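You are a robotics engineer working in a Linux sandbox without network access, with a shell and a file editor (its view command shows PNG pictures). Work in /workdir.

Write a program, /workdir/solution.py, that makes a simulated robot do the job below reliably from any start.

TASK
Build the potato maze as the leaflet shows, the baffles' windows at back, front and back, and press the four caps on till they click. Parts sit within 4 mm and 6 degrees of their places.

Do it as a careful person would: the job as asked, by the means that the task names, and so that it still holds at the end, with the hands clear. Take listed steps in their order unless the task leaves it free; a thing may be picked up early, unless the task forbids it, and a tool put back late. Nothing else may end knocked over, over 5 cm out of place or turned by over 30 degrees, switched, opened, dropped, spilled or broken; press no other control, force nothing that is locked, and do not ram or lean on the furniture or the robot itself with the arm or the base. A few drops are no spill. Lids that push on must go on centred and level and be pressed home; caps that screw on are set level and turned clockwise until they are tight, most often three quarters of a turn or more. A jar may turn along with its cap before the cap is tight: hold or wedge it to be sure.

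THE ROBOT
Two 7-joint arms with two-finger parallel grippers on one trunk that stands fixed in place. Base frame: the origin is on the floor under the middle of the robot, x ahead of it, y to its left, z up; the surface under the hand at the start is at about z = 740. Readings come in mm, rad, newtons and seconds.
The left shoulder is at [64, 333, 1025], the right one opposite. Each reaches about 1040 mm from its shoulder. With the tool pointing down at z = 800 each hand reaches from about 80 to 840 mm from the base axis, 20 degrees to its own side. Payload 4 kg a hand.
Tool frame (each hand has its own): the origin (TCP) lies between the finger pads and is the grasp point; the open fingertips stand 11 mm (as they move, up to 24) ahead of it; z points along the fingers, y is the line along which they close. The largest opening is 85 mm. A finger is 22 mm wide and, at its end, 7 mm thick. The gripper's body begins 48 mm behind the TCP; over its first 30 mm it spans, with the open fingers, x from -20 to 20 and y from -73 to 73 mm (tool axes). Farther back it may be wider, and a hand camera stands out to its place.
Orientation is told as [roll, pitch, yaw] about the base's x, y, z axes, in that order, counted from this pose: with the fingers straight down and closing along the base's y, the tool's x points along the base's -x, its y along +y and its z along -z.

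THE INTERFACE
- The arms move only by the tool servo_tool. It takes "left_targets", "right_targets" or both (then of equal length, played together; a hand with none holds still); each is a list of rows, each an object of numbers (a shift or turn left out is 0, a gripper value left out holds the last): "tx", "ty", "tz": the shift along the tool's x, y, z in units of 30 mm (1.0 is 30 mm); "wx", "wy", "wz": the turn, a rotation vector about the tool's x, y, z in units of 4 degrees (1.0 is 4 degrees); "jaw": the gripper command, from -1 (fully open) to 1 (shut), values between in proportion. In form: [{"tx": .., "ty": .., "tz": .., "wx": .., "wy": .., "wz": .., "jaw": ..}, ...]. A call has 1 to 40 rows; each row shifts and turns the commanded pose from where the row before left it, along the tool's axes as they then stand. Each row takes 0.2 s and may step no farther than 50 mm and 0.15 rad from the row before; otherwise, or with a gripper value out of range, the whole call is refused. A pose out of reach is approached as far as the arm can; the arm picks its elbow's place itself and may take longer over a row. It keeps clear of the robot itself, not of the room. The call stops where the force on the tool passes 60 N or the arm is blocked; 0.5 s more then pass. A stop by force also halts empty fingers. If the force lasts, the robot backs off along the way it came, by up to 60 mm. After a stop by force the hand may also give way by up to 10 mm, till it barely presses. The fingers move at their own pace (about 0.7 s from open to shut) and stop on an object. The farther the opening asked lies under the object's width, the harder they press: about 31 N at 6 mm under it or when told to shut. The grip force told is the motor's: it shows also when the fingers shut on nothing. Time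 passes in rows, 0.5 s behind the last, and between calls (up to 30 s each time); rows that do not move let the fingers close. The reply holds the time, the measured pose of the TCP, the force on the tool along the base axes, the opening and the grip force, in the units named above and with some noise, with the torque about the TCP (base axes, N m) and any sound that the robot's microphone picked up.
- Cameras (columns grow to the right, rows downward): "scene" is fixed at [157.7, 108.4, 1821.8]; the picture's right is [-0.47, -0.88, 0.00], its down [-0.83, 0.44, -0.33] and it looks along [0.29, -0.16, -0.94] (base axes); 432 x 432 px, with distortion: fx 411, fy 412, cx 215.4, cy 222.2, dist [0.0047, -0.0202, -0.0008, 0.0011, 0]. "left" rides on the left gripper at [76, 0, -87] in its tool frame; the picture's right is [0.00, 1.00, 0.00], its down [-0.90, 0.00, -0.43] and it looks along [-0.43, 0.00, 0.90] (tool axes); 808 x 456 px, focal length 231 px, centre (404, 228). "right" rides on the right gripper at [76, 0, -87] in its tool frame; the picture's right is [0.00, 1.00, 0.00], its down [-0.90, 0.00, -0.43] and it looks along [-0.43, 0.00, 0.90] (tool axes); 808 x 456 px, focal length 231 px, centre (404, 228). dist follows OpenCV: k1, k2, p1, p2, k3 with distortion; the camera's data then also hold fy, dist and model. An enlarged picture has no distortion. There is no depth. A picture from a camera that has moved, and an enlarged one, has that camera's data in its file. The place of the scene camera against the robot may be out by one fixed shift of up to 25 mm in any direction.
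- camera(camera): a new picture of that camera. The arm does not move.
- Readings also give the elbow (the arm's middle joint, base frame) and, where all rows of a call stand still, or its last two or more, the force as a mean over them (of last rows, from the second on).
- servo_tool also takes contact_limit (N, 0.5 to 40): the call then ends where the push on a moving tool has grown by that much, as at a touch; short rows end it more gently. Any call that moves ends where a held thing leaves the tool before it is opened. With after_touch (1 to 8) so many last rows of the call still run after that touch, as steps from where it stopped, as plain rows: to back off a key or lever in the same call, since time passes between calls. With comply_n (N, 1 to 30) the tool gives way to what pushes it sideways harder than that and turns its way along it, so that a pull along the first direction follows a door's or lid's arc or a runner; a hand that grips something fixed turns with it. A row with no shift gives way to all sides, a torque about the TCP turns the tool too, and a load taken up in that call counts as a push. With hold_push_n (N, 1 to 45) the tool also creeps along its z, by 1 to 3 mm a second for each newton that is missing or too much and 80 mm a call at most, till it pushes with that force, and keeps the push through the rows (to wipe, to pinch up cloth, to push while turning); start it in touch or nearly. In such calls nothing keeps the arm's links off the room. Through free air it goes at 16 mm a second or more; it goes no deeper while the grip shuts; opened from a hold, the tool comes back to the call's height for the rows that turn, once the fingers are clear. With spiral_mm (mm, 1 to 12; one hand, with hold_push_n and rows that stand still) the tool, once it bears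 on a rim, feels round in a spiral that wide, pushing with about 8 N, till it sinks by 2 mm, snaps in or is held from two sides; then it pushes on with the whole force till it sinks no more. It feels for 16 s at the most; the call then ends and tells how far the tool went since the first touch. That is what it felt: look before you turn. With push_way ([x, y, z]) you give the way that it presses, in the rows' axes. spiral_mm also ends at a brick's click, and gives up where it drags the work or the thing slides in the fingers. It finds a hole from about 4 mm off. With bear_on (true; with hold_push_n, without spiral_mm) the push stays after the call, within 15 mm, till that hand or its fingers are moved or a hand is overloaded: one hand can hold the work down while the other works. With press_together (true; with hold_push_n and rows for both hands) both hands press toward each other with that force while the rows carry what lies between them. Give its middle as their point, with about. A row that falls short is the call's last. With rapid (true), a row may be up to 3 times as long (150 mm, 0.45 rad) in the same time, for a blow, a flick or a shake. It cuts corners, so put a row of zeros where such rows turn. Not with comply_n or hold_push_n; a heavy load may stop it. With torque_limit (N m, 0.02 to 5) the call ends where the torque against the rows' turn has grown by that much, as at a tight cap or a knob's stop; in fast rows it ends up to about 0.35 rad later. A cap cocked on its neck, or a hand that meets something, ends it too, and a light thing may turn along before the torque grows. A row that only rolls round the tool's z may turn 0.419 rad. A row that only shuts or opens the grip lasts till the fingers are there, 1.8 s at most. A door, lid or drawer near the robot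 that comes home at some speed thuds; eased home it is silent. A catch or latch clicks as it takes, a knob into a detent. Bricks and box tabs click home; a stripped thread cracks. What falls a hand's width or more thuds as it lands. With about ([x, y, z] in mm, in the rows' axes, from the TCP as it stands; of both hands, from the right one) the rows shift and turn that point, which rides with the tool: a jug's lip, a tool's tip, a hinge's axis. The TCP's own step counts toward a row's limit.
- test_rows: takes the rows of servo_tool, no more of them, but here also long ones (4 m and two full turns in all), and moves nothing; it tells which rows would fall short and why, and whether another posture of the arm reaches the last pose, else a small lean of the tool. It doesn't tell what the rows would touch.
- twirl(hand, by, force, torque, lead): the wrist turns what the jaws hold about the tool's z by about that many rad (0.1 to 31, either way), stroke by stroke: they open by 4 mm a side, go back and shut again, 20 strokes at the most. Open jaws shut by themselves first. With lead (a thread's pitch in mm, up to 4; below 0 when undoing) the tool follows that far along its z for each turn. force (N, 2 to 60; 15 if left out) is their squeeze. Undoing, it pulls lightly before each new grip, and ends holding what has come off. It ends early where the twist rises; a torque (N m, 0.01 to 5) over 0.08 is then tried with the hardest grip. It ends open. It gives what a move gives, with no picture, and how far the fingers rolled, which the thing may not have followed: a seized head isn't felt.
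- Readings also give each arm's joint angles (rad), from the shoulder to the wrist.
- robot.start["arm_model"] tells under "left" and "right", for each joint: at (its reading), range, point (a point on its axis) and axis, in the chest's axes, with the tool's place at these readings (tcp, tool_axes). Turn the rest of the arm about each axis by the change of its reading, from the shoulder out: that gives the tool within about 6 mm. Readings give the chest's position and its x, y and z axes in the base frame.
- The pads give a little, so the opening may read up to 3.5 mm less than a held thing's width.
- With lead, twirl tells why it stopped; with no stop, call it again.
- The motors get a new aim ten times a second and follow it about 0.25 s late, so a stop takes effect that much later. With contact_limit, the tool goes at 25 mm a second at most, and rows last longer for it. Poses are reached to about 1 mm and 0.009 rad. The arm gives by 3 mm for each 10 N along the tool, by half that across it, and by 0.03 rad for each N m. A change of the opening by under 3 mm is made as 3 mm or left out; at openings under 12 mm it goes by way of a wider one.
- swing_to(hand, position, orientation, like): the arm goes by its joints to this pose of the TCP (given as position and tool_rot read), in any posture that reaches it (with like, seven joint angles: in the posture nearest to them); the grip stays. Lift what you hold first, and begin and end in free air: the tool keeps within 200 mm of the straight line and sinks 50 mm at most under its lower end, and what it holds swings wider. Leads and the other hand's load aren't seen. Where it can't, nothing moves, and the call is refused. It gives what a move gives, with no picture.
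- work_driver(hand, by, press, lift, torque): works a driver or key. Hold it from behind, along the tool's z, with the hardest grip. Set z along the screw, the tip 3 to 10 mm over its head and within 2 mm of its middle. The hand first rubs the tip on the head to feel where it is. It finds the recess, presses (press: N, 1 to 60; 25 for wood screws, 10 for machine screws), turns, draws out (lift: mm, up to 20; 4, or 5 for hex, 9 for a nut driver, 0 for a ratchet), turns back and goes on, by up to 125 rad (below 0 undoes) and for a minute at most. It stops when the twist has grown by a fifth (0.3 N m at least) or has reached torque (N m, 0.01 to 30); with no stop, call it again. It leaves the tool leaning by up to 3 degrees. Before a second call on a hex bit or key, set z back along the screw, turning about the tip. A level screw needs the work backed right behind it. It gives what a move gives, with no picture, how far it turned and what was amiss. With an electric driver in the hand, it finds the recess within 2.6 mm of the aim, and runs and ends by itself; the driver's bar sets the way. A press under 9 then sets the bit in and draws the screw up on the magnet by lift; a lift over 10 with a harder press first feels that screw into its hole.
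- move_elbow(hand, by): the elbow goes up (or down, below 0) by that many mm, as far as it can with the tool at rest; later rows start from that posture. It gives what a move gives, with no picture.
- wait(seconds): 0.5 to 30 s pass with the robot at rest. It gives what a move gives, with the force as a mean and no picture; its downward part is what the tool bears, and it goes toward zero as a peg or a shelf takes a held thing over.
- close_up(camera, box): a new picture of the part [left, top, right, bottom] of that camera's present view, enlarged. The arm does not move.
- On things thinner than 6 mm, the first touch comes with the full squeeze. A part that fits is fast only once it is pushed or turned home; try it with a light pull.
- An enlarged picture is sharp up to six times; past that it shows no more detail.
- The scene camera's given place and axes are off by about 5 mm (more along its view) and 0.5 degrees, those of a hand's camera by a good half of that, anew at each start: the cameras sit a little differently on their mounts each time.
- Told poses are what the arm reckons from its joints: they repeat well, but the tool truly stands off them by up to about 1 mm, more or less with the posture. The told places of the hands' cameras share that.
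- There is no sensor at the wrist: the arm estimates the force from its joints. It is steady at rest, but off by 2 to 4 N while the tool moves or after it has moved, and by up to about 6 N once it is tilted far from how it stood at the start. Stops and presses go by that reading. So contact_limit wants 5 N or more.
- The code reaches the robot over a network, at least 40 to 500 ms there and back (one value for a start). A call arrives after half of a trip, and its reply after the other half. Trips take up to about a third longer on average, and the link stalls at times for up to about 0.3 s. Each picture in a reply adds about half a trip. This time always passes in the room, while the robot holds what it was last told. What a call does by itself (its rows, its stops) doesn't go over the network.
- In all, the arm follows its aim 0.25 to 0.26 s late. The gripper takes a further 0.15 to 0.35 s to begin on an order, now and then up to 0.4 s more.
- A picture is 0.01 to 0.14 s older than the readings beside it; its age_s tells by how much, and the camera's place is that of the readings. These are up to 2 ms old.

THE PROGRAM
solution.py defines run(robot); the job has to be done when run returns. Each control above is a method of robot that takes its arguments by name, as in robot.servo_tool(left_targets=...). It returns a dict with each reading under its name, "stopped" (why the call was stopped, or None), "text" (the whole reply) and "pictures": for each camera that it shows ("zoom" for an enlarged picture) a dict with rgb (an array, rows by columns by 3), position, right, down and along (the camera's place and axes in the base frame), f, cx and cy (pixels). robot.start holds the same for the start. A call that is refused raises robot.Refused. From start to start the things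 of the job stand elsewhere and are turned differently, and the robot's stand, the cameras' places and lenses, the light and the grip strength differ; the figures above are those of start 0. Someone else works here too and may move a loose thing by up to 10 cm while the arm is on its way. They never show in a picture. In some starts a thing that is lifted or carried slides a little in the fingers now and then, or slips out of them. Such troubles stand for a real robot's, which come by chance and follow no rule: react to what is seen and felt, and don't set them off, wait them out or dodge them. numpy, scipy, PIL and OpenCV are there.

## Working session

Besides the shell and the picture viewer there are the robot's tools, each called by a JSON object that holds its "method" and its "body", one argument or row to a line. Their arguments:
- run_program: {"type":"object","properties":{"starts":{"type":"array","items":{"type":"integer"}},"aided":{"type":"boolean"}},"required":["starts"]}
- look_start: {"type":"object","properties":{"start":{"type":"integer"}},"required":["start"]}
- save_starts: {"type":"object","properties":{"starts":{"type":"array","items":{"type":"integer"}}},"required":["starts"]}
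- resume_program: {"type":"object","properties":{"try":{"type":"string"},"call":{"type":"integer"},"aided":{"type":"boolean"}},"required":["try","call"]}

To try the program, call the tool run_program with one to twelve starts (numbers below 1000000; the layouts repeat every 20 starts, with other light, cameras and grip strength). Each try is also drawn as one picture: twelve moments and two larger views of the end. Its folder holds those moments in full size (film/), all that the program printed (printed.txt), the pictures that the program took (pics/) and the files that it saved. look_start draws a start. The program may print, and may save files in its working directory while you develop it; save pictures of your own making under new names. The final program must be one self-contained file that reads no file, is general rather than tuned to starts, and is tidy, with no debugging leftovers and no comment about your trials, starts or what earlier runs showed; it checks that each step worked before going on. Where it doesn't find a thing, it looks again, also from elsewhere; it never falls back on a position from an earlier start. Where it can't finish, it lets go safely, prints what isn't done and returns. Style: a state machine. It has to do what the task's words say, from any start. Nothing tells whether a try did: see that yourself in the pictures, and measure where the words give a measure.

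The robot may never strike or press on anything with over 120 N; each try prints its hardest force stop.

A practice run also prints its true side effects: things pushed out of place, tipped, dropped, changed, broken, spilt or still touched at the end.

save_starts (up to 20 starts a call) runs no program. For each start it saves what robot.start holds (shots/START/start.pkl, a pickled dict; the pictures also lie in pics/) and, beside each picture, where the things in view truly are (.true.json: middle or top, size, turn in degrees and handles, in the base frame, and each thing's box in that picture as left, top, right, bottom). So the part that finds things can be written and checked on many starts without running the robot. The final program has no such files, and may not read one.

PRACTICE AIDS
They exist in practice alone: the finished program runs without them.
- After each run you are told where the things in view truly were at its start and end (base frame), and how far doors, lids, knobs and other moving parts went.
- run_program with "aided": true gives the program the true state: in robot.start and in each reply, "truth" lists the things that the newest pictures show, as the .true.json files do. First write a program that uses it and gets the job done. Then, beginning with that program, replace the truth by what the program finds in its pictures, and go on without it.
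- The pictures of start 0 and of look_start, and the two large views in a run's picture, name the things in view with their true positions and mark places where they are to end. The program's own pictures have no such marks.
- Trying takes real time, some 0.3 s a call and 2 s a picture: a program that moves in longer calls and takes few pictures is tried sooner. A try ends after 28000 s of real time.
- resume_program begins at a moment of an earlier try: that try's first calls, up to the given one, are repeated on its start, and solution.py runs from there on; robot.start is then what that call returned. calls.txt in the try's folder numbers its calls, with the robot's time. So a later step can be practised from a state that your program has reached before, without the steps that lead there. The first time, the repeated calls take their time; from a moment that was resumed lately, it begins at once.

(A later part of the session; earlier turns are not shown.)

```bash
cd /workdir && cat src/d_vision.py
```

```text
# ---------------------------------------------------------------- pictures

class Picture:
    """A hand camera's picture, with the fingers that stand in it."""

    def __init__(self, data, hand):
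        self.hand = hand
        self.focal, self.centre = data["f"], np.array([data["cx"], data["cy"]])
        axes = np.array([data["right"], data["down"], data["along"]]).T
        self.told = Frame(data["position"], Rotation.from_matrix(axes).as_matrix())
        self.light = cv2.GaussianBlur(np.asarray(data["rgb"], np.float32), (0, 0), 0.9) + 12.0
        self.gripper = Thing("gripper", gripper_shape(hand.width), hand.pose)

    @property
    def camera(self):
        return self.told.nudged(self.hand.mount)

    def project(self, points):
        seen = self.camera.local(points)
        return self.centre + self.focal * seen[..., :2] / np.maximum(seen[..., 2:], 1.0)

    def shows(self, pixels, margin=3.0):
        return np.all((pixels > margin) & (pixels < np.array(self.light.shape[1::-1]) - margin), axis=-1)

    def sample(self, pixels):
        spots = (pixels - 0.5).astype(np.float32)
        return cv2.remap(self.light, spots[..., 0], spots[..., 1], cv2.INTER_LINEAR, borderMode=cv2.BORDER_REPLICATE)

    def visible(self, points, others):
        seen = self.shows(self.project(points))
        for other in [self.gripper, *others]:
            seen &= ~other.hides(points, self.camera.place)
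        return seen

    def colours(self, points):
        return np.log(self.sample(self.project(points)[None])[0])

    def edge_peaks(self, pixels, normals, spans, count=5):
        """The strongest edges within each point's span (px): their offsets and their clearness (0 to 1)."""
        span = np.ceil(spans.max())
        steps = np.arange(-span - 1, span + 1.01, 0.5)
        rays = pixels[:, None] + steps[None, :, None] * normals[:, None]
        along = normals[:, None, ::-1] * [1, -1]
        profile = np.mean([self.sample(rays + k * along) for k in range(-2, 3)], 0)
        slope = np.linalg.norm(profile[:, 2:] - profile[:, :-2], axis=2)
        contrast = np.linalg.norm(np.log(profile[:, 3:-1] / profile[:, 1:-3]), axis=2) / np.sqrt(3)
        before, middle, after = slope[:, :-2], slope[:, 1:-1], slope[:, 2:]
        strength = contrast * ((middle >= before) & (middle > after) & (abs(steps[2:-2]) <= spans[:, None]))
        offsets = steps[2:-2] + 0.25 * (before - after) / np.minimum(before - 2 * middle + after, -1e-6)
        best = np.argsort(-strength, 1)[:, :count]
        offsets, strength = np.take_along_axis(offsets, best, 1), np.take_along_axis(strength, best, 1)
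        floor = np.maximum(0.025, 0.15 * strength[:, :1])
        return np.clip(offsets, -span, span), strength ** 3 / (strength ** 3 + floor ** 3)

    def edge_distances(self):
        """For eight directions across an edge, how far (px) each pixel lies from such an edge."""
        view = cv2.GaussianBlur(np.sqrt(self.light), (0, 0), 0.7)
        field = ((np.gradient(view, axis=1) + 1j * np.gradient(view, axis=0)) ** 2).sum(2)
        field = cv2.GaussianBlur(field.real, (0, 0), 1.2) + 1j * cv2.GaussianBlur(field.imag, (0, 0), 1.2)
        slope = 100 * np.sqrt(field / np.quantile(abs(field), 0.35))
        edges = cv2.Canny(np.int16(slope.real), np.int16(slope.imag), 200, 330, L2gradient=True) > 0
        gaps = [~edges | (abs(wrap(np.angle(field) - k * np.pi / 4)) > 0.6) for k in range(8)]
        return np.array([cv2.distanceTransform(np.uint8(gap), cv2.DIST_L2, 3) for gap in gaps])

    def uncovered(self, things):
        """The pixels that show neither the gripper nor any of the things."""
        free = np.ones(self.light.shape[:2], np.uint8)
        for thing in (self.gripper, *things):
            for low, high in thing.shape.boxes:
                pixels = self.project(thing.pose.at(lattice(low - 3, high + 3)))
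                cv2.fillConvexPoly(free, cv2.convexHull(np.int32(np.clip(pixels, -1e4, 1e4))), 0)
        return np.pad(free[1:-1, 1:-1], 1)

    def plan_view(self, centre, z, half, step):
        """On a level square around the centre: the edges' directions (doubled angles, as complex numbers),
        the same counted from the direction that upright edges take there, and the colours."""
        line = np.arange(-2 * half, 2 * half + 1) * step / 2
        points = np.stack(np.meshgrid(centre[0] + line, centre[1] + line, [z], indexing="ij"), -1)[:, :, 0]
        pixels = self.project(points)
        view = cv2.GaussianBlur(np.log(self.sample(pixels)), (0, 0), 0.7)
        slope = np.gradient(view, axis=0) + 1j * np.gradient(view, axis=1)
        field = (slope ** 2).mean(2) / ((abs(slope) ** 2).mean(2) + 0.03 ** 2) * self.shows(pixels)
        field = (cv2.GaussianBlur(field.real, (0, 0), 1.3) + 1j * cv2.GaussianBlur(field.imag, (0, 0), 1.3))[::2, ::2]
        outward = (points[::2, ::2] - self.camera.place) @ [1, -1j, 0]
        upright = field * outward ** 2 / (abs(outward) ** 2 + 30 ** 2)
        return field.astype(np.complex64), upright.real, np.where(self.shows(pixels)[..., None], view, 0)[::2, ::2]


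def colour_match(colours, colour):
    return np.exp(-((-np.diff(colours) - colour) ** 2).sum(-1) / (2 * 0.17 ** 2))


def best_change(offsets, clearness, slopes, blur, reach, start):
    """The change, in standard deviations, that lays the most outline points on edges. Many starts
    climb while the edges are sharpened from the reach down to their own blur; the best one remains.
    Points count for more where few others tell the same, as at the ends of a long thing."""
    changes = start[None]
    if reach.max() > 1.5:
        changes = np.vstack([changes, np.random.default_rng(0).normal(size=(255, len(start)))])
    leverage = (slopes * np.linalg.solve(slopes.T @ slopes + np.eye(len(start)), slopes.T).T).sum(1)
    trust = min(0.1, 15.0 / len(slopes)) * np.clip(leverage / leverage.mean(), 0.5, 8.0)
    for width in [*np.geomspace(reach / 4, 0.2, 6), 0, 0]:
        sigma = np.hypot(blur, width)
        misses = offsets - ((changes - start) @ slopes.T)[..., None]
        likeness = clearness * np.exp(-0.5 * (misses / sigma[:, None]) ** 2)
        score = likeness.max(2) @ trust - 0.1 * (changes ** 2).sum(1)
        keep = np.argsort(-score)[:max(1, len(changes) // 2)]
        changes, likeness, misses = changes[keep], likeness[keep] * (trust / sigma ** 2)[:, None], misses[keep]
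        curvature = (likeness.sum(2)[:, None] * slopes.T) @ slopes + np.eye(len(start))
        pull = (likeness * misses).sum(2) @ slopes - changes
        changes = changes + np.linalg.solve(curvature, pull[..., None])[..., 0]
    return changes[0]


def fit(thing, pictures, spread, others=(), pivot=None):
    """Moves the thing until its outline lies on the pictures' edges, and returns the share that does.
    The spread tells how far it may shift along and turn about the pivot's axes; six more numbers
    let the camera's mount change too."""
    pivot, hand = pivot or thing.pose, pictures[0].hand
    held, mount = pivot.inverse() @ thing.pose, hand.mount
    scale = np.diag(np.r_[spread, np.zeros(12 - len(spread))])[np.flatnonzero(spread)]
    change = np.zeros(len(scale))
    members = [other for other in others if other.holder is thing and other.shape in (POST, LID)]

    def apply(values):
        thing.pose, hand.mount = pivot.nudged((values @ scale)[:6]) @ held, mount + (values @ scale)[6:]

    def measure(picture, leeway):
        edges = thing.outline(picture.camera.place, [picture.gripper, *others], members)
        edges = edges[picture.shows(picture.project(thing.pose.at(edges[:, :3])))]
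        if not len(edges):
            return None
        points = thing.pose.at(edges[:, :3])
        pixels, size = picture.project(points), picture.camera.local(points)[:, 2:] / picture.focal
        normals = (picture.project(thing.pose.at(edges[:, :3] + 0.1 * edges[:, 3:])) - pixels)[:, ::-1] * [-1, 1]
        normals /= np.linalg.norm(normals, axis=1, keepdims=True) + 1e-9
        slopes = []
        for step in 0.01 * np.eye(len(change)):
            apply(change + step)
            slopes.append(((picture.project(thing.pose.at(edges[:, :3])) - pixels) * normals).sum(1) / 0.01)
        apply(change)
        slopes = np.transpose(slopes) * size
        reach = 0.7 + 2 * thing.shape.roughness + leeway * np.linalg.norm(slopes, axis=1)
        offsets, clearness = picture.edge_peaks(pixels, normals, np.clip(reach / size[:, 0], 3, 120))
        return offsets * size, clearness, slopes, np.hypot(thing.shape.roughness, 0.5 * size[:, 0]), reach

    for leeway in (2.5, 0.0, 0.0):
        found = [rows for rows in (measure(picture, leeway) for picture in pictures) if rows]
        if sum(len(rows[0]) for rows in found) < 12:
            apply(0 * change)
            return 0.0
        offsets, clearness, slopes, blur, reach = map(np.concatenate, zip(*found))
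        step = best_change(offsets, clearness, slopes, blur, reach, change) - change
        change += step
        apply(change)
    misses = offsets - (slopes @ step)[:, None]
    return float((clearness * (abs(misses) < 0.25 + 1.5 * blur[:, None])).max(1).mean())


def search(things, picture, centre, radius, yaws, count=3):
    """The poses within the radius where the first thing, with the others that it bears, best matches the picture."""
    lead, step = things[0], 3.0 if radius > 100 and len(yaws) > 1 else 2.0
    edges, spots = lead.outline(lead.pose.at(1e5 * UP), things, things[1:]), []
    for thing in things:
        frame = lead.pose.inverse() @ thing.pose
        spots += [(frame.at(spot), thing.shape.colour) for spot in thing.shape.spots]
    edges = edges[(abs(edges[:, 5]) < 0.5) | ((edges[:, 2] > 10) & (np.round(edges[:, 2] / 4) % 6 == 0))]
    edges = edges[::1 + len(edges) // 160]
    cells = int(radius / step)
    margin = int(np.hypot(edges[:, 0], edges[:, 1]).max() / step) + 2
    views, matches, best = {}, {}, []

    def window(image, point):
        x, y = margin + np.round(point[:2] / step).astype(int)
        return image[x:x + 2 * cells + 1, y:y + 2 * cells + 1]

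    def view(point):
        z = 4 * round(point[2] / 4)
        if z not in views:
            views[z] = picture.plan_view(centre, lead.pose.place[2] + z, cells + margin, step)
        return views[z]

    def match(point, colour):
        key = (round(point[2] / 4), *colour)
        if key not in matches:
            matches[key] = colour_match(view(point)[2], colour)
        return matches[key]

    def agreement(row):
        if abs(row[5]) > 0.5:
            return -window(view(row)[1], row)
        return -(window(view(row)[0], row) * complex(row[3], -row[4]) ** 2).real

    for yaw in yaws:
        turned = (edges.reshape(-1, 3) @ turn(yaw).T).reshape(-1, 6)
        score = sum(map(agreement, turned)) / len(edges)
        if spots:
            score *= 0.2 + sum(window(match(spot, colour), turn(yaw) @ spot) for spot, colour in spots) / len(spots)
        for _ in range(count):
            x, y = np.unravel_index(np.argmax(score), score.shape)
            place = [centre[0] + (x - cells) * step, centre[1] + (y - cells) * step, lead.pose.place[2]]
            best.append((float(score[x, y]), Frame(place, yaw)))
            score[max(0, x - 5):x + 6, max(0, y - 5):y + 6] = -1
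    poses = []
    for score, pose in sorted(best, key=lambda item: -item[0]):
        if len(poses) < count and not any(flat_distance(pose.place, other.place) < 12
                                          and abs(wrap(pose.yaw - other.yaw)) < 0.2 for _, other in poses):
            poses.append((score, pose))
    return poses


def hunt(shape, pictures, centre, radius, lookalikes, count=8):
    """The poses within the radius, in any attitude, where the shape best matches the pictures.
    Random ones climb towards the edges, which are sharpened while the poorer poses drop out."""
    random, size = np.random.default_rng(0), np.linalg.norm(shape.high - shape.middle)
    edges = shape.edges[random.permutation(len(shape.edges))[:48]] - np.r_[shape.middle, 0, 0, 0]
    bodies = [body[::6] - shape.middle for body in shape.bodies]
    low, high = shape.boxes[np.argmax(np.prod(shape.boxes[:, 1] - shape.boxes[:, 0], axis=1))]
    core = 0.7 * (lattice(low, high, (high - low).max() / 3) - (low + high) / 2) + (low + high) / 2 - shape.middle
    around = np.arange(16) * np.pi / 8
    maps = [(picture, picture.edge_distances(), picture.uncovered(lookalikes), colour_match(np.log(picture.light), shape.colour))
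            for picture in pictures]

    def likeness(places, axes, blur):
        (on_edges, coloured), variety = np.zeros((2, 2, len(places))), 0.0
        for picture, distances, free, match in maps:
            def project(points):
                return picture.project(points @ axes.transpose(0, 2, 1) + places[:, None])

            def cells(pixels):
                return tuple(np.clip(pixels[..., 1 - k], 0, free.shape[k] - 1).astype(int) for k in (0, 1))

            pixels = project(edges[:, :3])
            across = np.angle((project(edges[:, :3] + edges[:, 3:]) - pixels) @ [1j, -1])
            for body in map(project, bodies):
                outermost = np.argmax(body @ [np.cos(around), np.sin(around)], axis=1)
                pixels = np.hstack([pixels, np.take_along_axis(body, outermost[..., None], 1)])
                across = np.hstack([across, np.tile(around, (len(places), 1))])
            rim, inside = cells(pixels), cells(project(core))
            gaps = distances[(np.round(across * 8 / np.pi).astype(int) % 8, *rim)] * picture.camera.local(places)[:, 2:]
            on_edges += np.mean([free[rim] / (1 + (gaps / picture.focal / blur) ** 2), free[rim]], axis=2)
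            variety += abs(np.exp(2j * across).mean(1)) / len(maps)
            coloured += np.mean([free[inside] * match[inside], free[inside]], axis=2)
        return on_edges[0] / (on_edges[1] + 0.4) * (0.15 + coloured[0] / (coloured[1] + 0.4)) * (1 - 0.5 * variety ** 4)

    def lowest(axes):
        return (np.vstack([edges[:, :3], *bodies]) @ axes[:, 2].T).min(0)

    def scatter(number):
        tilts = random.normal(size=(number, 3)) * random.choice([0.0, 0.2, 0.5], (number, 1), p=[0.4, 0.45, 0.15])
        axes = spin(np.outer(random.uniform(0, 2 * np.pi, number), UP)) @ spin(tilts) @ random.choice(QUARTER_TURNS, number)
        levels = TABLE + random.choice([0, 0, 0, 5, 23, 23, 45, 110], number) - lowest(axes)
        return np.c_[centre[:2] + random.uniform(-radius, radius, (number, 2)), levels], axes

    def settle(places, axes, blur, keep):
        score = likeness(places, axes, blur)
        best = np.argsort(-score)[:keep]
        return places[best], axes[best], score[best]

    blur = min(7.0, size / 4)
    places, axes, _ = map(np.concatenate, zip(*(settle(*scatter(5000), blur, 50) for _ in range(int(radius ** 2 / 1500) + 1))))
    for keep in (1200, 500, 200, 100):
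        places, axes, score = settle(places, axes, blur, keep)
        for _ in range(25):
            steps = random.normal(size=(2, len(places), 3)) * random.uniform(0, blur, (len(places), 1))
            new_places, new_axes = places + steps[0], axes @ spin(steps[1] / np.maximum(size / 2.5, size - (shape.high - shape.middle)))
            new_places[:, 2] = np.maximum(new_places[:, 2], TABLE - lowest(new_axes))
            new_score = likeness(new_places, new_axes, blur)
            better = new_score > score
            places[better], axes[better], score[better] = new_places[better], new_axes[better], new_score[better]
        blur = max(1.5, 0.6 * blur)
    found = []
    for k in np.argsort(-score):
        pose = Frame(places[k] - axes[k] @ shape.middle, axes[k])
        if len(found) < count and all(np.linalg.norm(pose.at(shape.middle) - other.at(shape.middle)) > 8 for _, other in found):
            found.append((score[k], pose))
    return found
```

```bash
cd /workdir && cat src/e_hand.py src/f_bench.py
```

```text
# ---------------------------------------------------------------- the hands

class Setback(Exception):
    """Something did not work as it should."""


class Link:
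    """The robot, with its newest readings and the clicks that it has heard."""

    def __init__(self, robot):
        self.robot, self.readings, self.clicks = robot, dict(robot.start), 0

    def call(self, tool, **arguments):
        try:
            reply = getattr(self.robot, tool)(**arguments)
        except self.robot.Refused as refusal:
            raise Setback(f"the robot refused a call: {refusal}") from refusal
        self.readings.update(reply)
        heard = " ".join(line for line in reply["text"].splitlines() if "heard" in line)
        self.clicks += "snap" in heard or "click" in heard
        return reply


class Hand:
    """One arm with its gripper and its camera."""

    def __init__(self, link, side):
        self.link, self.side = link, side
        self.shoulder, self.outward = SHOULDERS[side], 1 if side == "left" else -1
        self.mount = np.zeros(6)
        self.forget_aim()

    def reading(self, name):
        return np.array(self.link.readings[f"{self.side}_{name}"], float)

    @property
    def pose(self):
        axes = Rotation.from_euler("xyz", self.reading("tool_rot")).as_matrix()
        return Frame(self.reading("position"), axes @ np.diag([-1.0, 1.0, -1.0]))

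    @property
    def width(self):
        return float(self.reading("gripper_width"))

    @property
    def force(self):
        return float(np.linalg.norm(self.reading("contact_force")))

    def arm(self, pose):
        """From the shoulder to the wrist."""
        return pose.at([0.0, 0.0, -WRIST_TO_TCP]) - self.shoulder

    def spare_reach(self, pose):
        return UPPER_ARM + FOREARM - np.linalg.norm(self.arm(pose))

    def spare_bend(self, pose):
        """How far the wrist is from where the upper arm stands upright and the shoulder may spin round."""
        return np.linalg.norm(self.arm(pose) - UPPER_ARM * UP) - FOREARM

    def twist(self, pose):
        """The wrist's turn at a pose: 0 with the camera away from the shoulder. It cannot pass half a turn."""
        return wrap(pose.yaw - heading(self.arm(pose)))

    def within_reach(self, pose):
        """The pose, drawn towards the shoulder or away from it as far as the arm needs."""
        arm = self.arm(pose)
        distance = np.hypot(arm[0], arm[1])
        nearest = np.sqrt(max(280.0 ** 2, (FOREARM + 65) ** 2 - (UPPER_ARM - arm[2]) ** 2))
        wanted = np.clip(distance, nearest, np.sqrt((UPPER_ARM + FOREARM - 30) ** 2 - arm[2] ** 2))
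        return pose.shifted(arm * [1, 1, 0] * (wanted / distance - 1))

    def straighten(self):
        """Brings the elbow back up if it has sagged to one side, and unwinds a shoulder that has spun round."""
        elbow = self.reading("elbow") - self.shoulder
        if abs((elbow @ turn(heading(self.arm(self.pose))))[1]) > 135:
            self.link.call("move_elbow", hand=self.side, by=200)
            self.forget_aim()
        if abs(self.reading("joint angles")[2]) > 1.2:
            self.move([self.within_reach(self.aim.shifted(self.arm(self.aim) * [-0.9, -0.9, 0]))], 200.0)
            like = self.reading("joint angles") * [0, 0, 0, 1, 0, 1, 1] + [-self.outward * heading(self.arm(self.pose)), 0.2, 0, 0, 0, 0, 0]
            self.link.call("swing_to", hand=self.side, position=self.reading("position").tolist(),
                           orientation=self.reading("tool_rot").tolist(), like=like.tolist())
            self.forget_aim()

    def path(self, stops, speed):
        """Poses 0.2 s apart that lead through the stops, easing in and out of each leg."""
        poses, start = [], self.aim
        joint = -self.outward * self.reading("joint angles")[6]
        yaw = heading(self.arm(start)) + joint + wrap(self.twist(start) - joint)
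        for stop, pace in zip(stops, np.broadcast_to(speed, len(stops))):
            end_yaw = heading(self.arm(stop)) + self.twist(stop)
            lean = rotation_vector((turn(end_yaw - yaw) @ start.axes).T @ stop.axes)
            length = max(np.linalg.norm(stop.place - start.place) / (0.2 * pace),
                         np.hypot(end_yaw - yaw, 1.5 * np.linalg.norm(lean)) / 0.13)
            weights = np.ones(max(1, int(np.ceil(length))))
            if length > 2 and pace > 30:
                weights = np.r_[0.4, 0.7, weights[2:], 0.7, 0.4]
            for share in np.cumsum(weights) / weights.sum():
                axes = turn(share * (end_yaw - yaw)) @ start.axes @ spin(share * lean)
                poses.append(Frame(start.place + share * (stop.place - start.place), axes))
            start, yaw = stop, end_yaw
        return poses

    def forget_aim(self):
        self.aim, self.doubt = self.pose, np.diag([4.0] * 3 + [1e-4] * 3)

    def review_aim(self, shift):
        """Rows add up on the robot's commanded pose, which is not told: a Kalman filter keeps track of it."""
        lever = np.eye(6)
        lever[:3, 3:] = np.cross(shift, np.eye(3))
        doubt = lever @ self.doubt @ lever.T + np.diag([0.005] * 3 + [1e-8] * 3)
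        error = np.r_[self.pose.place - self.aim.place, rotation_vector(self.pose.axes @ self.aim.axes.T)]
        spread = doubt + np.diag([0.16] * 3 + [6e-6, 6e-6, 1.2e-5])
        if error @ np.linalg.solve(spread, error) > 50:
            self.forget_aim()
            return
        gain = doubt @ np.linalg.inv(spread)
        change = gain @ error
        self.aim = Frame(self.aim.place + change[:3], spin(change[3:]) @ self.aim.axes)
        self.doubt = doubt - gain @ doubt

    def servo(self, rows, **options):
        return self.link.call("servo_tool", **{f"{self.side}_targets": rows}, **options)["stopped"]

    def move(self, stops, speed, opening=None, **options):
        """Moves through the stops. Returns why the arm stopped early, or None."""
        poses, origin = self.path(stops, speed), self.aim
        for first in range(0, len(poses), 40):
            rows = []
            for pose in poses[first:first + 40]:
                step = self.aim.inverse() @ pose
                values = np.r_[step.place / 30.0, rotation_vector(step.axes) / np.radians(4)]
                rows.append(dict(zip(("tx", "ty", "tz", "wx", "wy", "wz"), values.tolist())))
                self.aim = pose
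            if opening is not None:
                rows[0]["jaw"] = 1 - opening / 42.5
            stopped = self.servo(rows, **options)
            if stopped:
                self.stop_on(poses, "row's line" in stopped)
                return stopped
        if self.force < 8:
            self.review_aim(self.aim.place - origin.place)
        return None

    def stop_on(self, poses, on_line):
        """After a touch the commanded pose lies on its way down, as low as the tool got."""
        if on_line and flat_distance(self.pose.place, poses[-1].place) < 4:
            self.aim = poses[-1].raised(self.pose.place[2] - poses[-1].place[2])
            self.doubt = self.doubt + np.diag([0.1, 0.1, 4.0, 0, 0, 0])
        else:
            self.forget_aim()

    def miss(self, goal):
        gap = self.pose.inverse() @ goal
        return np.linalg.norm(gap.place) + 150 * np.linalg.norm(rotation_vector(gap.axes))

    def go(self, *stops, speed=200.0, **options):
        """Moves through the stops and makes sure that the hand has got there."""
        stopped = self.move(stops, speed, **options)
        for _ in range(2):
            if not stopped and self.miss(stops[-1]) > 4 and self.force < 8:
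                stopped = self.move(stops[-1:], 80.0, **options)
        if stopped or self.miss(stops[-1]) > 10:
            raise Setback(f"the {self.side} hand did not get where it should: {stopped or 'it fell short'}")

    def travel(self, goal, height, opening=None):
        """Goes up to the height, across to above the goal and, minding any touch, down to it."""
        if self.aim.place[2] < height - 1:
            self.go(self.aim.raised(height - self.aim.place[2]))
        self.straighten()
        self.go(goal.raised(max(0.0, height - goal.place[2])), opening=opening)
        if goal.place[2] < height - 1:
            self.go(goal, contact_limit=9)

    def jaws(self, opening):
        self.servo([{"jaw": 1 - opening / 42.5}])

    def look(self, points=None, margin=6.0):
        """A picture, enlarged as far as it still shows the points."""
        if points is not None:
            seen = (self.pose @ Frame(CAMERA_PLACE, CAMERA_AXES)).nudged(self.mount).local(points)
            pixels = np.clip(CAMERA_SIZE / 2 + CAMERA_FOCAL * seen[:, :2] / np.maximum(seen[:, 2:], 1.0), 0, CAMERA_SIZE)
            low, high = pixels.min(0) - margin, pixels.max(0) + margin
            share = max(1 / 6, ((high - low) / CAMERA_SIZE).max())
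            if share < 0.9:
                half = share * CAMERA_SIZE / 2
                middle = np.clip((low + high) / 2, half, CAMERA_SIZE - half)
                frame = np.round(np.r_[middle - half, middle + half]).astype(int).tolist()
                return Picture(self.link.call("close_up", camera=self.side, box=frame)["pictures"]["zoom"], self)
        return Picture(self.link.call("camera", camera=self.side)["pictures"][self.side], self)


# ---------------------------------------------------------------- what is where

# How far a thing may be from where it is thought to be: mm along and rad about its own axes.
ROUGHLY = np.array([5.0, 5.0, 3.0, 0.005, 0.005, 0.025])
STANDING = np.array([1.5, 1.5, 0.3, 0.0, 0.0, 0.012])
IN_SLOT = np.array([0.7, 0.4, 0.3, 0.04, 0.002, 0.005])
IN_SOCKET = np.array([0.3, 0.3, 0.3, 0.012, 0.012, 0.012])
MOUNTING = np.array([3.0, 3.0, 5.0, 0.006, 0.006, 0.006])
SEARCHED = np.array([5.0, 3.0, 0.3, 0.0, 0.0, 0.025])
POOR_FIT, FAIR_FIT, GOOD_FIT = 0.3, 0.5, 0.75
LEAST_SCORE = {BASE: 0.22, RACK: 0.22, STAND: 0.15, LID: 0.3, POT: 0.33, POTATO: 0.48, CAP: 0.42}


class Bench:
    """The things on the table, and the hands that look at them."""

    def __init__(self, link):
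        self.hands = [Hand(link, "left"), Hand(link, "right")]
        self.base, self.rack, self.stand = Thing("base", BASE), Thing("rack", RACK), Thing("post stand", STAND)
        self.pot, self.potato, self.lid = Thing("pot", POT), Thing("potato", POTATO), Thing("lid", LID)
        self.caps = [Thing(f"cap {k + 1}", CAP) for k in range(4)]
        self.posts = [Thing(f"post {k + 1}", POST, Frame([(k - 1.5) * STAND_PITCH, 0, -STAND_HOLE_DEPTH]), self.stand)
                      for k in range(4)]
        names = ("window wall", "baffle 1", "baffle 2", "baffle 3", "short wall", "clear pane", "long wall")
        self.panels = [Thing(name, shape, Frame([0, (k - 3) * RACK_PITCH, -RACK_SLOT_DEPTH]), self.rack)
                       for k, (name, shape) in enumerate(zip(names, RACK_ORDER))]
        self.kit = [self.base, self.rack, self.stand, self.lid, self.pot, self.potato, *self.caps, *self.posts, *self.panels]
        self.calibrated = set()

    @property
    def things(self):
        """Those whose places are known."""
        return [thing for thing in self.kit if (thing.holder.offset if thing.holder in self.kit else thing.offset)]

    def fit(self, thing, pictures, spread, pivot=None, starts=()):
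        """Fits the thing from where it is and from any other starts; the best fit, the nearer the better, remains."""
        spread = spread * np.r_[np.ones(5), bool(thing.shape.symmetry), np.ones(len(spread) - 6)]
        before, tries = thing.pose, []
        for start in (before, *starts):
            thing.pose = start
            support = fit(thing, pictures, spread, self.things, pivot)
            tries.append((support - 0.004 * np.linalg.norm(thing.pose.place - before.place), support, thing.pose))
        _, support, thing.pose = max(tries, key=lambda each: each[0])
        return support

    def confirm(self, thing, pictures, spread, least=FAIR_FIT, starts=()):
        """Refines the thing's pose if the pictures show it about there."""
        before = thing.offset
        if self.fit(thing, pictures, spread, starts=starts) >= least:
            return True
        thing.offset = before
        return False

    def recognise(self, thing, picture, centre, radius):
        """Looks for a thing that stands by itself: where it was, else anywhere within the radius."""
        before, shape = thing.offset, thing.shape
        level = TABLE + {BASE: BASE_HEIGHT, RACK: RACK_HEIGHT, STAND: STAND_HEIGHT}.get(shape, TRAY_FLOOR)
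        sure = picture.hand in self.calibrated
        spread = STANDING if sure else ROUGHLY
        thing.offset = Frame([*centre[:2], level], before.yaw if before else 0.0)
        support = self.fit(thing, [picture], spread) if before and sure else 0.0
        if support >= GOOD_FIT:
            return True
        best, best_pose = max(support, FAIR_FIT), thing.pose if support > FAIR_FIT else None
        yaws = np.radians(np.arange(0, 360 / shape.symmetry, 3)) if shape.symmetry else [0.0]
        group = [thing] + [other for other in self.kit if other.holder is thing]
        others = [other for other in self.things if other not in group and other.holder not in self.hands]
        for score, pose in search(group, picture, centre, radius, yaws, 6):
            if score > LEAST_SCORE[shape] and all(other.distance(pose.at([[0, 0, 1]]))[0] > 4 for other in others):
                thing.offset = pose
                support = self.fit(thing, [picture], np.maximum(spread, SEARCHED))
                if support + 0.5 * (score - 1.5 * LEAST_SCORE[shape]) > best:
                    best, best_pose = support + 0.5 * (score - 1.5 * LEAST_SCORE[shape]), thing.pose
        thing.offset = Frame([*best_pose.place[:2], level], best_pose.yaw) if best_pose else before
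        return best_pose is not None

    def review(self, picture, things):
        """Looks in a wide picture for those of the things that may show well in it. Returns what it has found."""
        found, eye = [], picture.camera.place
        for thing in things:
            if thing.offset is None:
                centre, radius = eye + picture.camera.axes[:, 2] * 100, 350
            elif thing.holder is None and flat_distance(thing.pose.place, eye) < 300:
                centre, radius = thing.pose.place, 130
                others = [other for other in self.things if thing not in (other, other.holder)]
                if picture.visible(thing.pose.at(thing.shape.spots), others).mean() < 0.3:
                    continue
            else:
                continue
            if self.recognise(thing, picture, centre, radius):
                found.append(thing)
        return found

    def take_turn(self, hand):
        """Gets the other hand out of this one's way."""
        for other in self.hands:
            if other is not hand:
                self.park(other)

    def park(self, hand):
        """Draws the hand back towards its shoulder, and no farther out than a little past the kit."""
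        edge = max([0.0] + [(hand.outward * thing.corners[:, 1]).max() for thing in self.things if thing.holder is None])
        aside = np.clip(edge + 200 - abs(hand.shoulder[1]), 175, 230)
        rest = tool_pose(hand.shoulder + [np.sqrt(355 ** 2 - aside ** 2), hand.outward * aside, -60], 0.0)
        if np.linalg.norm(hand.pose.place - rest.place) > 50:
            hand.travel(rest, self.safe_height(hand))

    def safe_height(self, hand):
        """Where the TCP must be for the fingers, and what they hold, to pass over everything."""
        held = [thing.pose.place[2] for thing in self.things if thing.holder is hand]
        return FREE_AIR + max([16.0] + [hand.pose.place[2] - foot for foot in held])

    def find(self, thing, hand=None, near=None):
        """Looks for a thing from above, from one place after another."""
        near = thing if thing.offset else near
        if near:
            spots = [near.pose.place[:2] + shift for shift in ([-50, 0], [-130, 60], [30, -50], [-150, -50])]
        else:
            spots = [(480, y) for y in (60, -260, 380, -100, -400, 540)]
        for spot, twist in zip(spots, (1.4, -1.4) * 3):
            looker = hand or min(self.hands, key=lambda each: flat_distance(each.shoulder, spot))
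            yaw = heading(spot - looker.shoulder[:2]) + twist * looker.outward
            self.take_turn(looker)
            looker.travel(looker.within_reach(tool_pose([*spot, TABLE + 260], yaw).moved(x=-70)), self.safe_height(looker))
            picture = looker.look()
            if self.review(picture, [thing]):
                return picture
        raise Setback(f"the {thing.name} is nowhere to be seen")

    def calibrate(self, hand, thing):
        """Finds how the hand's camera sits on its mount, from four views of a flat thing."""
        self.take_turn(hand)
        bearing, pictures, sightings = heading(thing.pose.place - hand.shoulder), [], []
        side, level = np.sign(hand.twist(hand.pose)), thing.pose.place[2]
        for twist, height, back, aside in ((2.0, 200, 50, 40), (0.9, 260, 50, -70), (-0.3, 185, 60, 0), (-1.4, 220, 50, 70)):
            pose = tool_pose([*thing.pose.place[:2], TABLE + height], bearing + side * twist).moved(-back, aside)
            hand.travel(hand.within_reach(pose), self.safe_height(hand))
            picture = hand.look(thing.corners, margin=15)
            if self.recognise(thing, picture, thing.pose.place, 40) and self.confirm(
                    thing, [picture], ROUGHLY, starts=[thing.pose.raised(z) for z in (-14, -7, 7, 14)]):
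                pictures.append(picture)
                sightings.append(picture.camera.local(thing.pose.place))

        def misfit(values):
            places = [picture.told.nudged(values[2:] * MOUNTING).at(seen) for picture, seen in zip(pictures, sightings)]
            return np.r_[np.ravel(np.subtract(places, [*values[:2], level])), values[2:]]

        if len(pictures) > 2:
            values = least_squares(misfit, np.r_[thing.pose.place[:2], np.zeros(6)]).x
            thing.pose, hand.mount = Frame([*values[:2], level], thing.pose.yaw), values[2:] * MOUNTING
            self.fit(thing, pictures, np.r_[1.5, 1.5, 0.0, 0.0, 0.0, 0.01, MOUNTING / 1.5])
        if len(pictures) < 3 or self.fit(thing, pictures, np.r_[1.0, 1.0, 0.0, 0.0, 0.0, 0.005, MOUNTING / 3]) < GOOD_FIT:
            hand.mount, thing.offset = np.zeros(6), None
            raise Setback(f"the {hand.side} camera's views of the {thing.name} do not agree")
        self.calibrated.add(hand)

    def view(self, hand, pose, points, least_shift=0.0):
        """Moves to the spot around the pose that shows the points best, and takes a picture of them."""
        def worth(tool):
            camera = tool @ Frame(CAMERA_PLACE, CAMERA_AXES)
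            seen = camera.local(points)
            shown = np.all(abs(seen[:, :2]) < 0.46 * CAMERA_SIZE / CAMERA_FOCAL * seen[:, 2:], axis=1)
            for thing in [Thing("gripper", gripper, Frame([0, 0, 0]), hand), *self.things]:
                posed = Thing(thing.name, thing.shape, tool @ thing.offset) if thing.holder is hand else thing
                shown &= ~posed.hides(points, camera.place)
            return np.mean(shown / np.linalg.norm(seen, axis=1)) * (1 - flat_distance(tool.place, pose.place) / 700)

        gripper = gripper_shape(hand.width)
        shifts = [turn(pose.yaw + k * np.pi / 4) @ [length, 0, 0]
                  for length in (0, 35, 70, 130) if length >= least_shift for k in range(8 if length else 1)]
        hand.travel(max((hand.within_reach(pose.shifted(shift)) for shift in shifts), key=worth), self.safe_height(hand))
        return hand.look(np.vstack([points + [x, y, 0] for x in (-25, 25) for y in (-25, 25)]))

    def clearance(self, skins, part):
        """For each set of points, its distance from all but the part."""
        near = [thing for thing in self.things if thing is not part and thing.distance(skins[0, :1])[0] < 200]
        return np.min([np.full(len(skins), 99.0)] + [thing.distance(skins).min(1) for thing in near], axis=0)
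```

```bash
cd /workdir && cat src/g_build.py
```

```text
# ---------------------------------------------------------------- the job

class Grip:
    """How a kind of part is held: the heights above its foot of the pads' contact and of the fingertips,
    its width, the openings for taking it and for letting it go, and where along it the fingers may lie."""

    def __init__(self, contact, lowest, width, opening, release, spots=(0.0,)):
        self.contact, self.lowest, self.width, self.opening, self.release = contact, lowest, width, opening, release
        self.spots = spots

    def tools(self, yaws, lean):
        """The tool's possible poses in the part's frame."""
        overlap = (self.contact - self.lowest - 11 * np.sin(lean)) / np.cos(lean)
        return [tool_pose([x, 0, self.contact], yaw, lean).moved(z=overlap - finger_reach(self.width))
                for x in self.spots for yaw in yaws]


SHORT_GRIP, LONG_GRIP = Grip(70, 55, 4, 22, 14), Grip(69, 54, 4, 22, 14, spots=(-6.0, -2.5, 2.5, 6.0))
GRIPS = {POT: Grip(34, 24, 53, 72, 68), POTATO: Grip(25, 16, 37, 56, 50), BAFFLE: Grip(83, 68, 4, 22, 14),
         POST: Grip(80, 64, 20, 38, 30), LID: Grip(17, 7, 23, 42, 38), CAP: Grip(11, 3.5, 20, 36, 30),
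         WINDOW_WALL: SHORT_GRIP, SHORT_WALL: SHORT_GRIP, LONG_WALL: LONG_GRIP, PANE: LONG_GRIP}


FEELERS = 1.2 * np.array([(0, 0, 0), (0, 1, 0), (0, -1, 0), (1, 0, 0), (-1, 0, 0)])


class Step:
    """One part, its seat in the maze's frame, how deep it is led into it, and the posts that lead it."""

    def __init__(self, part, place, yaw, depth, guides=()):
        self.part, self.seat, self.depth, self.guides = part, Frame(place, np.radians(yaw)), depth, guides
        self.grip, self.home = GRIPS[part.shape], (part.holder, part.offset)


def leaflet(bench):
    """The steps in the leaflet's order. A baffle's own x points to its window."""
    window, *baffles, short, pane, long = bench.panels
    posts, post_top = bench.posts, POST_HEIGHT - SOCKET_DEPTH
    return [Step(bench.pot, [RECESS_X, 0, -RECESS_DEPTH], 0, RECESS_DEPTH),
            Step(bench.potato, [RECESS_X, 0, SOIL_HEIGHT - RECESS_DEPTH], 0, POT_HEIGHT - SOIL_HEIGHT),
            *(Step(baffle, [x, 0, -SLOT_DEPTH], yaw, SLOT_DEPTH) for baffle, x, yaw in zip(baffles, SLOTS, (90, -90, 90))),
            *(Step(post, [x, y, -SOCKET_DEPTH], 0, SOCKET_DEPTH) for post, (x, y) in zip(posts, CORNERS)),
            Step(window, [105, 0, 0], 90, post_top, posts[1:3]),
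            Step(short, [-105, 0, 0], 90, post_top, posts[::3]),
            Step(long, [0, 50, 0], 0, post_top, posts[:2]),
            Step(pane, [0, -50, 0], 0, post_top, posts[2:]),
            Step(bench.lid, [0, 0, post_top], 0, PIN_HEIGHT, posts),
            *(Step(cap, [x, y, post_top + LID_THICKNESS + 1], 0, PIN_HEIGHT - LID_THICKNESS - 1, [post])
              for cap, post, (x, y) in zip(bench.caps, posts, CORNERS))]


def turns(symmetry):
    return np.linspace(0, 2 * np.pi, symmetry or 24, endpoint=False)


def window_points(side):
    return np.array([(side * x, y, z) for x in range(7, 38, 3) for y in (-2.1, 2.1) for z in (85, 81)], float)


class Builder:
    """A state machine: each state is a method that returns the next state."""

    def __init__(self, robot):
        self.link = Link(robot)
        self.bench = Bench(self.link)
        self.steps, self.unpressed = leaflet(self.bench), []
        self.hand, self.grasp, self.setbacks, self.clicks = self.bench.hands[0], None, 0, 0

    def run(self):
        state = self.survey
        while state:
            try:
                state = state()
            except Setback as setback:
                print(f"Setback: {setback}.")
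                self.setbacks += 1
                state = None if state == self.give_up else self.recover if self.setbacks < 7 else self.give_up
        undone = [f"fit {step.part.name}" for step in self.steps] + [f"press {cap.name}" for cap in self.unpressed]
        print(f"Not done: {', '.join(undone)}." if undone else "The potato maze is built.")

    # ---- helpers

    @property
    def step(self):
        return self.steps[0]

    def holding(self):
        return bool(self.steps) and self.step.part.holder is self.hand and self.hand.width > self.step.grip.width / 2

    def seated(self):
        part, seat = self.step.part, self.seat()
        turned_round = part.shape is BAFFLE and abs(wrap(part.pose.yaw - seat.yaw)) > 1
        return part.holder is self.bench.base and flat_distance(part.pose.place, seat.place) < 3 and not turned_round

    def check_hold(self):
        if not self.holding():
            raise Setback(f"the {self.step.part.name} is not in the fingers")

    def rise(self):
        height = self.bench.safe_height(self.hand) - self.hand.aim.place[2]
        if height > 0:
            self.hand.go(self.hand.aim.raised(min(height, 22)), self.hand.aim.raised(height), speed=(50, 150))

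    def strain(self, hand, tools, opening, lift):
        """How awkward each tool pose is: for the arm's reach, for the wrist and for the room around the fingers."""
        skin = gripper_skin(opening)
        skins = np.array([np.vstack([tool.at(skin), tool.raised(22).at(skin)]) for tool in tools])
        room = self.bench.clearance(skins, self.step.part)
        cost = 0.5 * np.maximum(0, 15 - room) + 6 * np.maximum(0, 6 - room) + 200 * (room < 0.5)
        for k, tool in enumerate(tools):
            spare, bend, twist = hand.spare_reach(tool.raised(lift)), hand.spare_bend(tool.raised(lift)), abs(hand.twist(tool))
            cost[k] += 3 * max(0, 35 - spare) + 1000 * max(0, 8 - spare) + 0.8 * max(0, 50 - bend)
            cramp = max(0, 275 - np.linalg.norm(hand.arm(tool)))
            cost[k] += 2 * cramp + 1000 * max(0, cramp - 25)
            cost[k] += 2 * twist ** 2 + 1000 * (twist > WIDEST_TWIST - 1.2 * tool.lean)
            cost[k] += 0.5 * max(0, -hand.outward * tool.place[1] - 250)
        return cost

    def best_seating(self, hand, grasp, seat):
        """The least awkward of the tool poses that put the part into the seat, and its strain."""
        shape = self.step.part.shape
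        tools = [seat.moved(yaw=yaw) @ grasp for yaw in turns(1 if shape is BAFFLE else shape.symmetry)]
        cost = self.strain(hand, tools, self.step.grip.release, FREE_AIR - seat.place[2])
        inward = self.bench.base.pose.place - seat.place
        cost += [-0.05 * inward @ turn(tool.yaw)[:, 0] for tool in tools]
        return tools[np.argmin(cost)], cost.min()

    def plan_grasp(self, hands):
        """Chooses the hand, and the tool's pose in the part's frame, that suit both taking and seating it."""
        part, grip, options = self.step.part, self.step.grip, []
        start, seat = part.pose.upright(), self.bench.base.pose @ self.step.seat
        for hand in hands:
            for lean in np.radians([0, 12, 22, 32, 40]):
                grasps = grip.tools(turns(part.shape.symmetry * (2 if part.shape is LID else 1)), lean)
                costs = self.strain(hand, [start @ grasp for grasp in grasps], grip.opening, FREE_AIR - start.place[2])
                for k in np.argsort(costs)[:8 if part.shape.symmetry else 1]:
                    cost = costs[k] + self.best_seating(hand, grasps[k], seat)[1]
                    options.append((cost + 130 * lean + flat_distance(hand.shoulder, start.place) / 15, hand, grasps[k]))
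        _, self.hand, self.grasp = min(options, key=lambda option: option[0])

    def locate_part(self, picture):
        bench, part = self.bench, self.step.part
        lead = part.holder or part
        if not bench.recognise(lead, picture, lead.pose.place, 130):
            return False
        leanings = [part.pose.upright().nudged([0, 0, 0, lean, 0, 0]) for lean in (-0.08, 0.08) if part.shape in RACK_ORDER]
        return part is lead or bench.confirm(part, [picture], self.play(part), self.least_fit(part), leanings)

    @staticmethod
    def play(part):
        return IN_SOCKET if part.shape is POST else IN_SLOT if part.shape in RACK_ORDER else STANDING

    @staticmethod
    def least_fit(part):
        return 0.2 if part.shape is PANE else FAIR_FIT

    def beside(self, tool):
        """The tool's pose above the part, within reach and, for a panel, so far aside that a face shows."""
        part = self.step.part
        aside = turn(part.pose.yaw)[:, 1] * (60 + 15 * self.setbacks) * (part.shape in RACK_ORDER)
        views = [self.hand.within_reach(tool.shifted(side * aside)) for side in (-1, 1)]
        return max(views, key=lambda view: min(45.0, abs(part.pose.local(view.at(CAMERA_PLACE))[1])))

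    def window_side(self, baffle, picture):
        """1 if the baffle's window is where its pose says, -1 if at its other end."""
        if abs(baffle.pose.local(picture.camera.place)[1]) < 20:
            raise Setback(f"{baffle.name} is seen edge-on")
        light = []
        for side in (1, -1):
            points = baffle.pose.at(window_points(side))
            points = points[picture.visible(points, self.bench.things)]
            if len(points) < 6:
                raise Setback(f"the window of {baffle.name} is hidden")
            light.append(picture.colours(points).mean())
        if abs(light[0] - light[1]) < 0.2:
            raise Setback(f"the window of {baffle.name} cannot be made out")
        return np.sign(light[0] - light[1])

    def measure_hold(self, lifted=True):
        """Finds how the part lies in the fingers, which hold it true across but let it slide along the pads."""
        hand, part, grip = self.hand, self.step.part, self.step.grip
        picture, before = hand.look(part.corners), part.pose
        swivel = 0.02 if part.shape is LID else 0.004
        pivot = Frame(before.at([0, 0, grip.contact]), hand.pose.yaw)
        along, down = (0.5 + 4 * np.sin(hand.pose.lean), 3.0) if lifted else (self.play(part)[0], 0.3)
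        overlap = part.corners[:, 2].max() - hand.pose.at([0, 0, finger_reach(grip.width)])[2]
        slides = [before.raised(-slide) for slide in (7, 14, 21, 28) if lifted and slide < overlap - 10]
        support = self.bench.fit(part, [picture], np.array([along, 0.5, down, 0.004, 0.006, swivel]), pivot, slides)
        if support < GOOD_FIT and lifted:
            near, part.pose = part.pose, before
            if self.bench.fit(part, [picture], np.array([4.0, 0.5, 8.0, 0.004, 0.07, 3 * swivel]), pivot) < support + 0.1:
                part.pose = near
        return picture

    def top_points(self, things):
        return np.vstack([thing.pose.at(rectangle(0, 0, *(0.9 * (thing.shape.high - thing.shape.low)[:2]),
                                                  thing.shape.high[2] + 0.1, 6.0)[:, :3]) for thing in things])

    def seat(self):
        """The part's seat, moved to where the tops of its posts really are."""
        base, step = self.bench.base, self.step
        if not step.guides:
            return base.pose @ step.seat
        height = step.seat.place[2] + step.depth + SOCKET_DEPTH
        tops = np.array([complex(*post.offset.at([0, 0, height])[:2]) for post in step.guides])
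        places = np.array([complex(*CORNERS[self.bench.posts.index(post)]) for post in step.guides])
        yaw = np.angle(np.vdot(places - places.mean(), tops - tops.mean()))
        shift = tops.mean() - places.mean()
        return base.pose @ Frame(step.seat.place + [shift.real, shift.imag, 0], step.seat.yaw + yaw)

    # ---- states

    def survey(self):
        bench = self.bench
        large = [bench.base, bench.rack, bench.lid]
        for hand in bench.hands if not bench.things else ():
            picture = Picture(self.link.readings["pictures"][hand.side], hand)
            bench.review(picture, [thing for thing in large if thing.offset is None])
        for thing in large:
            if thing.offset is None:
                bench.find(thing)
        return self.calibrate

    def calibrate(self):
        bench = self.bench
        for hand, things in zip(bench.hands, ((bench.base, bench.rack), (bench.lid, bench.base))):
            if hand not in bench.calibrated:
                self.hand = hand
                bench.calibrate(hand, things[self.setbacks % 2])
        return self.take_stock

    def take_stock(self):
        bench = self.bench
        while missing := [thing for thing in bench.kit if thing.offset is None]:
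            bench.review(bench.find(missing[0], near=bench.lid), missing[1:])
        return self.choose

    def choose(self):
        self.setbacks, self.clicks = 0, self.link.clicks
        return self.approach if self.steps else self.press if self.unpressed else self.clear_away

    def approach(self):
        bench, part = self.bench, self.step.part
        self.plan_grasp(bench.hands)
        hand = self.hand
        bench.take_turn(hand)
        above = part.pose.upright() @ self.grasp
        above = above.raised(bench.safe_height(hand) - above.place[2])
        hand.travel(self.beside(above), bench.safe_height(hand), self.step.grip.opening)
        self.first_look = hand.look(np.vstack([(part.holder or part).corners, part.corners]), margin=25)
        before = part.pose
        if not self.locate_part(self.first_look):
            raise Setback(f"the {part.name} is not where it was")
        if part.shape is BAFFLE and self.window_side(part, self.first_look) < 0:
            part.pose = part.pose.moved(yaw=np.pi)
        if flat_distance(before.place, part.pose.place) > 12:
            bench.review(hand.look(), bench.kit)
            return self.approach
        return self.take

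    def take(self):
        hand, part, grip = self.hand, self.step.part, self.step.grip
        self.plan_grasp([hand])
        hover = part.shape.high[2] - grip.lowest + 10
        hand.travel((part.pose.upright() @ self.grasp).raised(hover), self.bench.safe_height(hand))
        picture = hand.look(part.corners, margin=15)
        if not self.bench.confirm(part, [picture], self.play(part), self.least_fit(part)):
            raise Setback(f"the {part.name} has gone from under the hand")
        self.bench.confirm(part, [self.first_look, picture], self.play(part), self.least_fit(part))
        tool = part.pose.upright() @ self.grasp
        top = part.shape.high * UP
        hand.go(tool.raised(hover - 6).shifted(part.pose.at(top) - part.pose.upright().at(top)), tool, contact_limit=9)
        hand.jaws(0)
        if abs(hand.width - grip.width) > 3:
            raise Setback(f"the fingers have not closed on the {part.name}")
        self.step.home = part.holder, part.offset
        part.holder, part.offset = hand, Frame(hand.pose.local(part.pose.place) * [1, 0, 1], self.grasp.axes.T)
        self.measure_hold(lifted=False)
        self.rise()
        self.check_hold()
        return self.align

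    def align(self):
        bench, hand, step = self.bench, self.hand, self.step
        tool, _ = self.best_seating(hand, step.part.offset.inverse(), self.seat())
        if step.guides:
            points = self.top_points(step.guides)
        else:
            points = bench.base.pose.at(BASE.edges[::4, :3]) + 0.1 * UP
        before = bench.base.pose
        picture = bench.view(hand, tool.raised(bench.safe_height(hand) - tool.place[2]), points)
        self.check_hold()
        if not bench.recognise(bench.base, picture, before.place, 130):
            bench.find(bench.base, hand)
            raise Setback("the maze was not where it had been")
        if np.linalg.norm(bench.base.pose.at(BASE.corners) - before.at(BASE.corners), axis=1).max() > 15:
            return self.align
        for post in step.guides:
            bench.confirm(post, [picture], IN_SOCKET)
        self.measure_hold()
        return self.insert

    def insert(self):
        bench, hand, step = self.bench, self.hand, self.step
        tool, _ = self.best_seating(hand, step.part.offset.inverse(), self.seat())
        hand.travel(tool.raised(step.depth + 12), bench.safe_height(hand))
        self.check_hold()
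        picture = self.measure_hold()
        before = bench.base.offset
        support = bench.fit(bench.base, [picture], STANDING / 3)
        if support < GOOD_FIT or step.guides:
            bench.base.offset = before
        if 0 < support < POOR_FIT:
            raise Setback("the maze is no longer under the hand")
        tool, _ = self.best_seating(hand, step.part.offset.inverse(), self.seat())
        for shift in FEELERS:
            aim = tool.shifted(self.seat().axes @ shift)
            hand.go(aim.raised(step.depth + 3), contact_limit=8)
            aim = aim.shifted(0.7 * (hand.aim.place - hand.pose.place) * [1, 1, 0])
            hand.move([aim.raised(max(step.depth - 5, 4)), aim.raised(3), aim.raised(-4)], (8, 25, 10), contact_limit=7)
            if 2.5 < hand.pose.place[2] - tool.place[2] < step.depth - 6:
                hand.move([aim.raised(-5)], 15, contact_limit=10)
            self.check_hold()
            height = hand.pose.place[2] - tool.place[2]
            if height < min(step.depth / 2, 30):
                return self.let_go
            hand.move([aim.raised(step.depth + 3)], 40)
            if not step.depth - 6 < height < step.depth + 3:
                break
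        raise Setback(f"the {step.part.name} has not gone into its seat")

    def let_go(self):
        bench, hand, step = self.bench, self.hand, self.step
        part, seat = step.part, self.seat()
        if flat_distance(hand.pose.place, hand.aim.place) > 0.5:
            hand.move([hand.aim.shifted((hand.pose.place - hand.aim.place) * [1, 1, 0])], 20)
        hand.jaws(step.grip.release)
        part.pass_to(bench.base)
        part.pose = Frame(seat.place, seat.yaw + (part.pose.yaw - seat.yaw) * (part.shape.symmetry == 0))
        self.rise()
        return self.inspect

    def inspect(self):
        bench, hand, part = self.bench, self.hand, self.step.part
        if part.shape is BAFFLE:
            hand.travel(self.beside(hand.aim), bench.safe_height(hand))
            picture = hand.look(part.corners, margin=30)
        else:
            picture = bench.view(hand, hand.aim, self.top_points([part]))
        bench.confirm(bench.base, [picture], STANDING / 2, GOOD_FIT)
        if not bench.confirm(part, [picture], self.play(part), 0.7 * self.least_fit(part)):
            raise Setback(f"the {part.name} is not to be seen in its seat")
        if part.shape is BAFFLE and self.window_side(part, picture) < 0:
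            part.pose = part.pose.moved(yaw=np.pi)
        if not self.seated():
            raise Setback(f"the {part.name} does not sit as it should")
        if part.shape is CAP and self.link.clicks == self.clicks:
            self.unpressed.append(part)
        self.steps.pop(0)
        return self.choose

    def press(self):
        bench, cap = self.bench, self.unpressed[0]
        self.hand = hand = min(bench.hands, key=lambda each: flat_distance(each.shoulder, cap.pose.place))
        bench.take_turn(hand)
        bearing = heading(cap.pose.place - hand.shoulder)
        yaw = bearing + np.clip(wrap(heading(bench.base.pose.place - cap.pose.place) - bearing), -2.0, 2.0)
        hand.jaws(0)
        picture = bench.view(hand, tool_pose([*cap.pose.place[:2], bench.safe_height(hand) + 20], yaw), self.top_points([cap]))
        if not bench.confirm(cap, [picture], STANDING):
            bench.find(bench.base, hand)
            raise Setback(f"{cap.name} is not where it was put")
        tool, clicks = tool_pose(cap.pose.at([0, 0, CAP_HEIGHT + finger_reach(0)]), yaw), self.link.clicks
        hand.travel(tool.raised(6), bench.safe_height(hand))
        idle = hand.reading("contact_force")
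        for depth in range(3, 64, 3):
            stopped = hand.servo([{"tz": (9 if depth == 3 else 3) / 60}] * 2 + [{"tz": 0.0}] * 2)
            if stopped or self.link.clicks > clicks or np.linalg.norm(hand.reading("contact_force") - idle) > 48:
                break
        hand.aim = tool.raised(-depth)
        hand.move([tool.raised(6)], 40)
        self.rise()
        self.unpressed.pop(0)
        if self.link.clicks == clicks:
            self.unpressed.append(cap)
            raise Setback(f"{cap.name} has not clicked")
        return self.choose

    def clear_away(self):
        for hand in self.bench.hands:
            self.bench.park(hand)

    def recover(self):
        bench, hand = self.bench, self.hand
        if self.holding():
            self.rise()
            return self.align
        part = self.step.part if self.steps else None
        if part and part.holder is hand:
            part.holder, part.offset = self.step.home
        elif part and hand.width < self.step.grip.release - 4:
            hand.jaws(self.step.grip.opening)
        self.rise()
        if len(bench.calibrated) < 2 or len(bench.things) < len(bench.kit):
            return self.survey
        if not part:
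            return self.press if self.unpressed else self.clear_away
        if self.seated():
            return self.inspect
        bench.find(part.holder or part)
        return self.approach

    def give_up(self):
        if self.holding():
            self.rise()
            holder, offset = self.step.home
            tool = (holder.pose @ offset if holder else offset) @ self.step.part.offset.inverse()
            self.hand.travel(tool.raised(25), self.bench.safe_height(self.hand))
            self.hand.move([tool.raised(-5)], 12, contact_limit=7)
            self.hand.jaws(self.step.grip.release)
            self.step.part.pass_to(None)
        self.rise()
        return self.clear_away()


def run(robot):
    Builder(robot).run()
```

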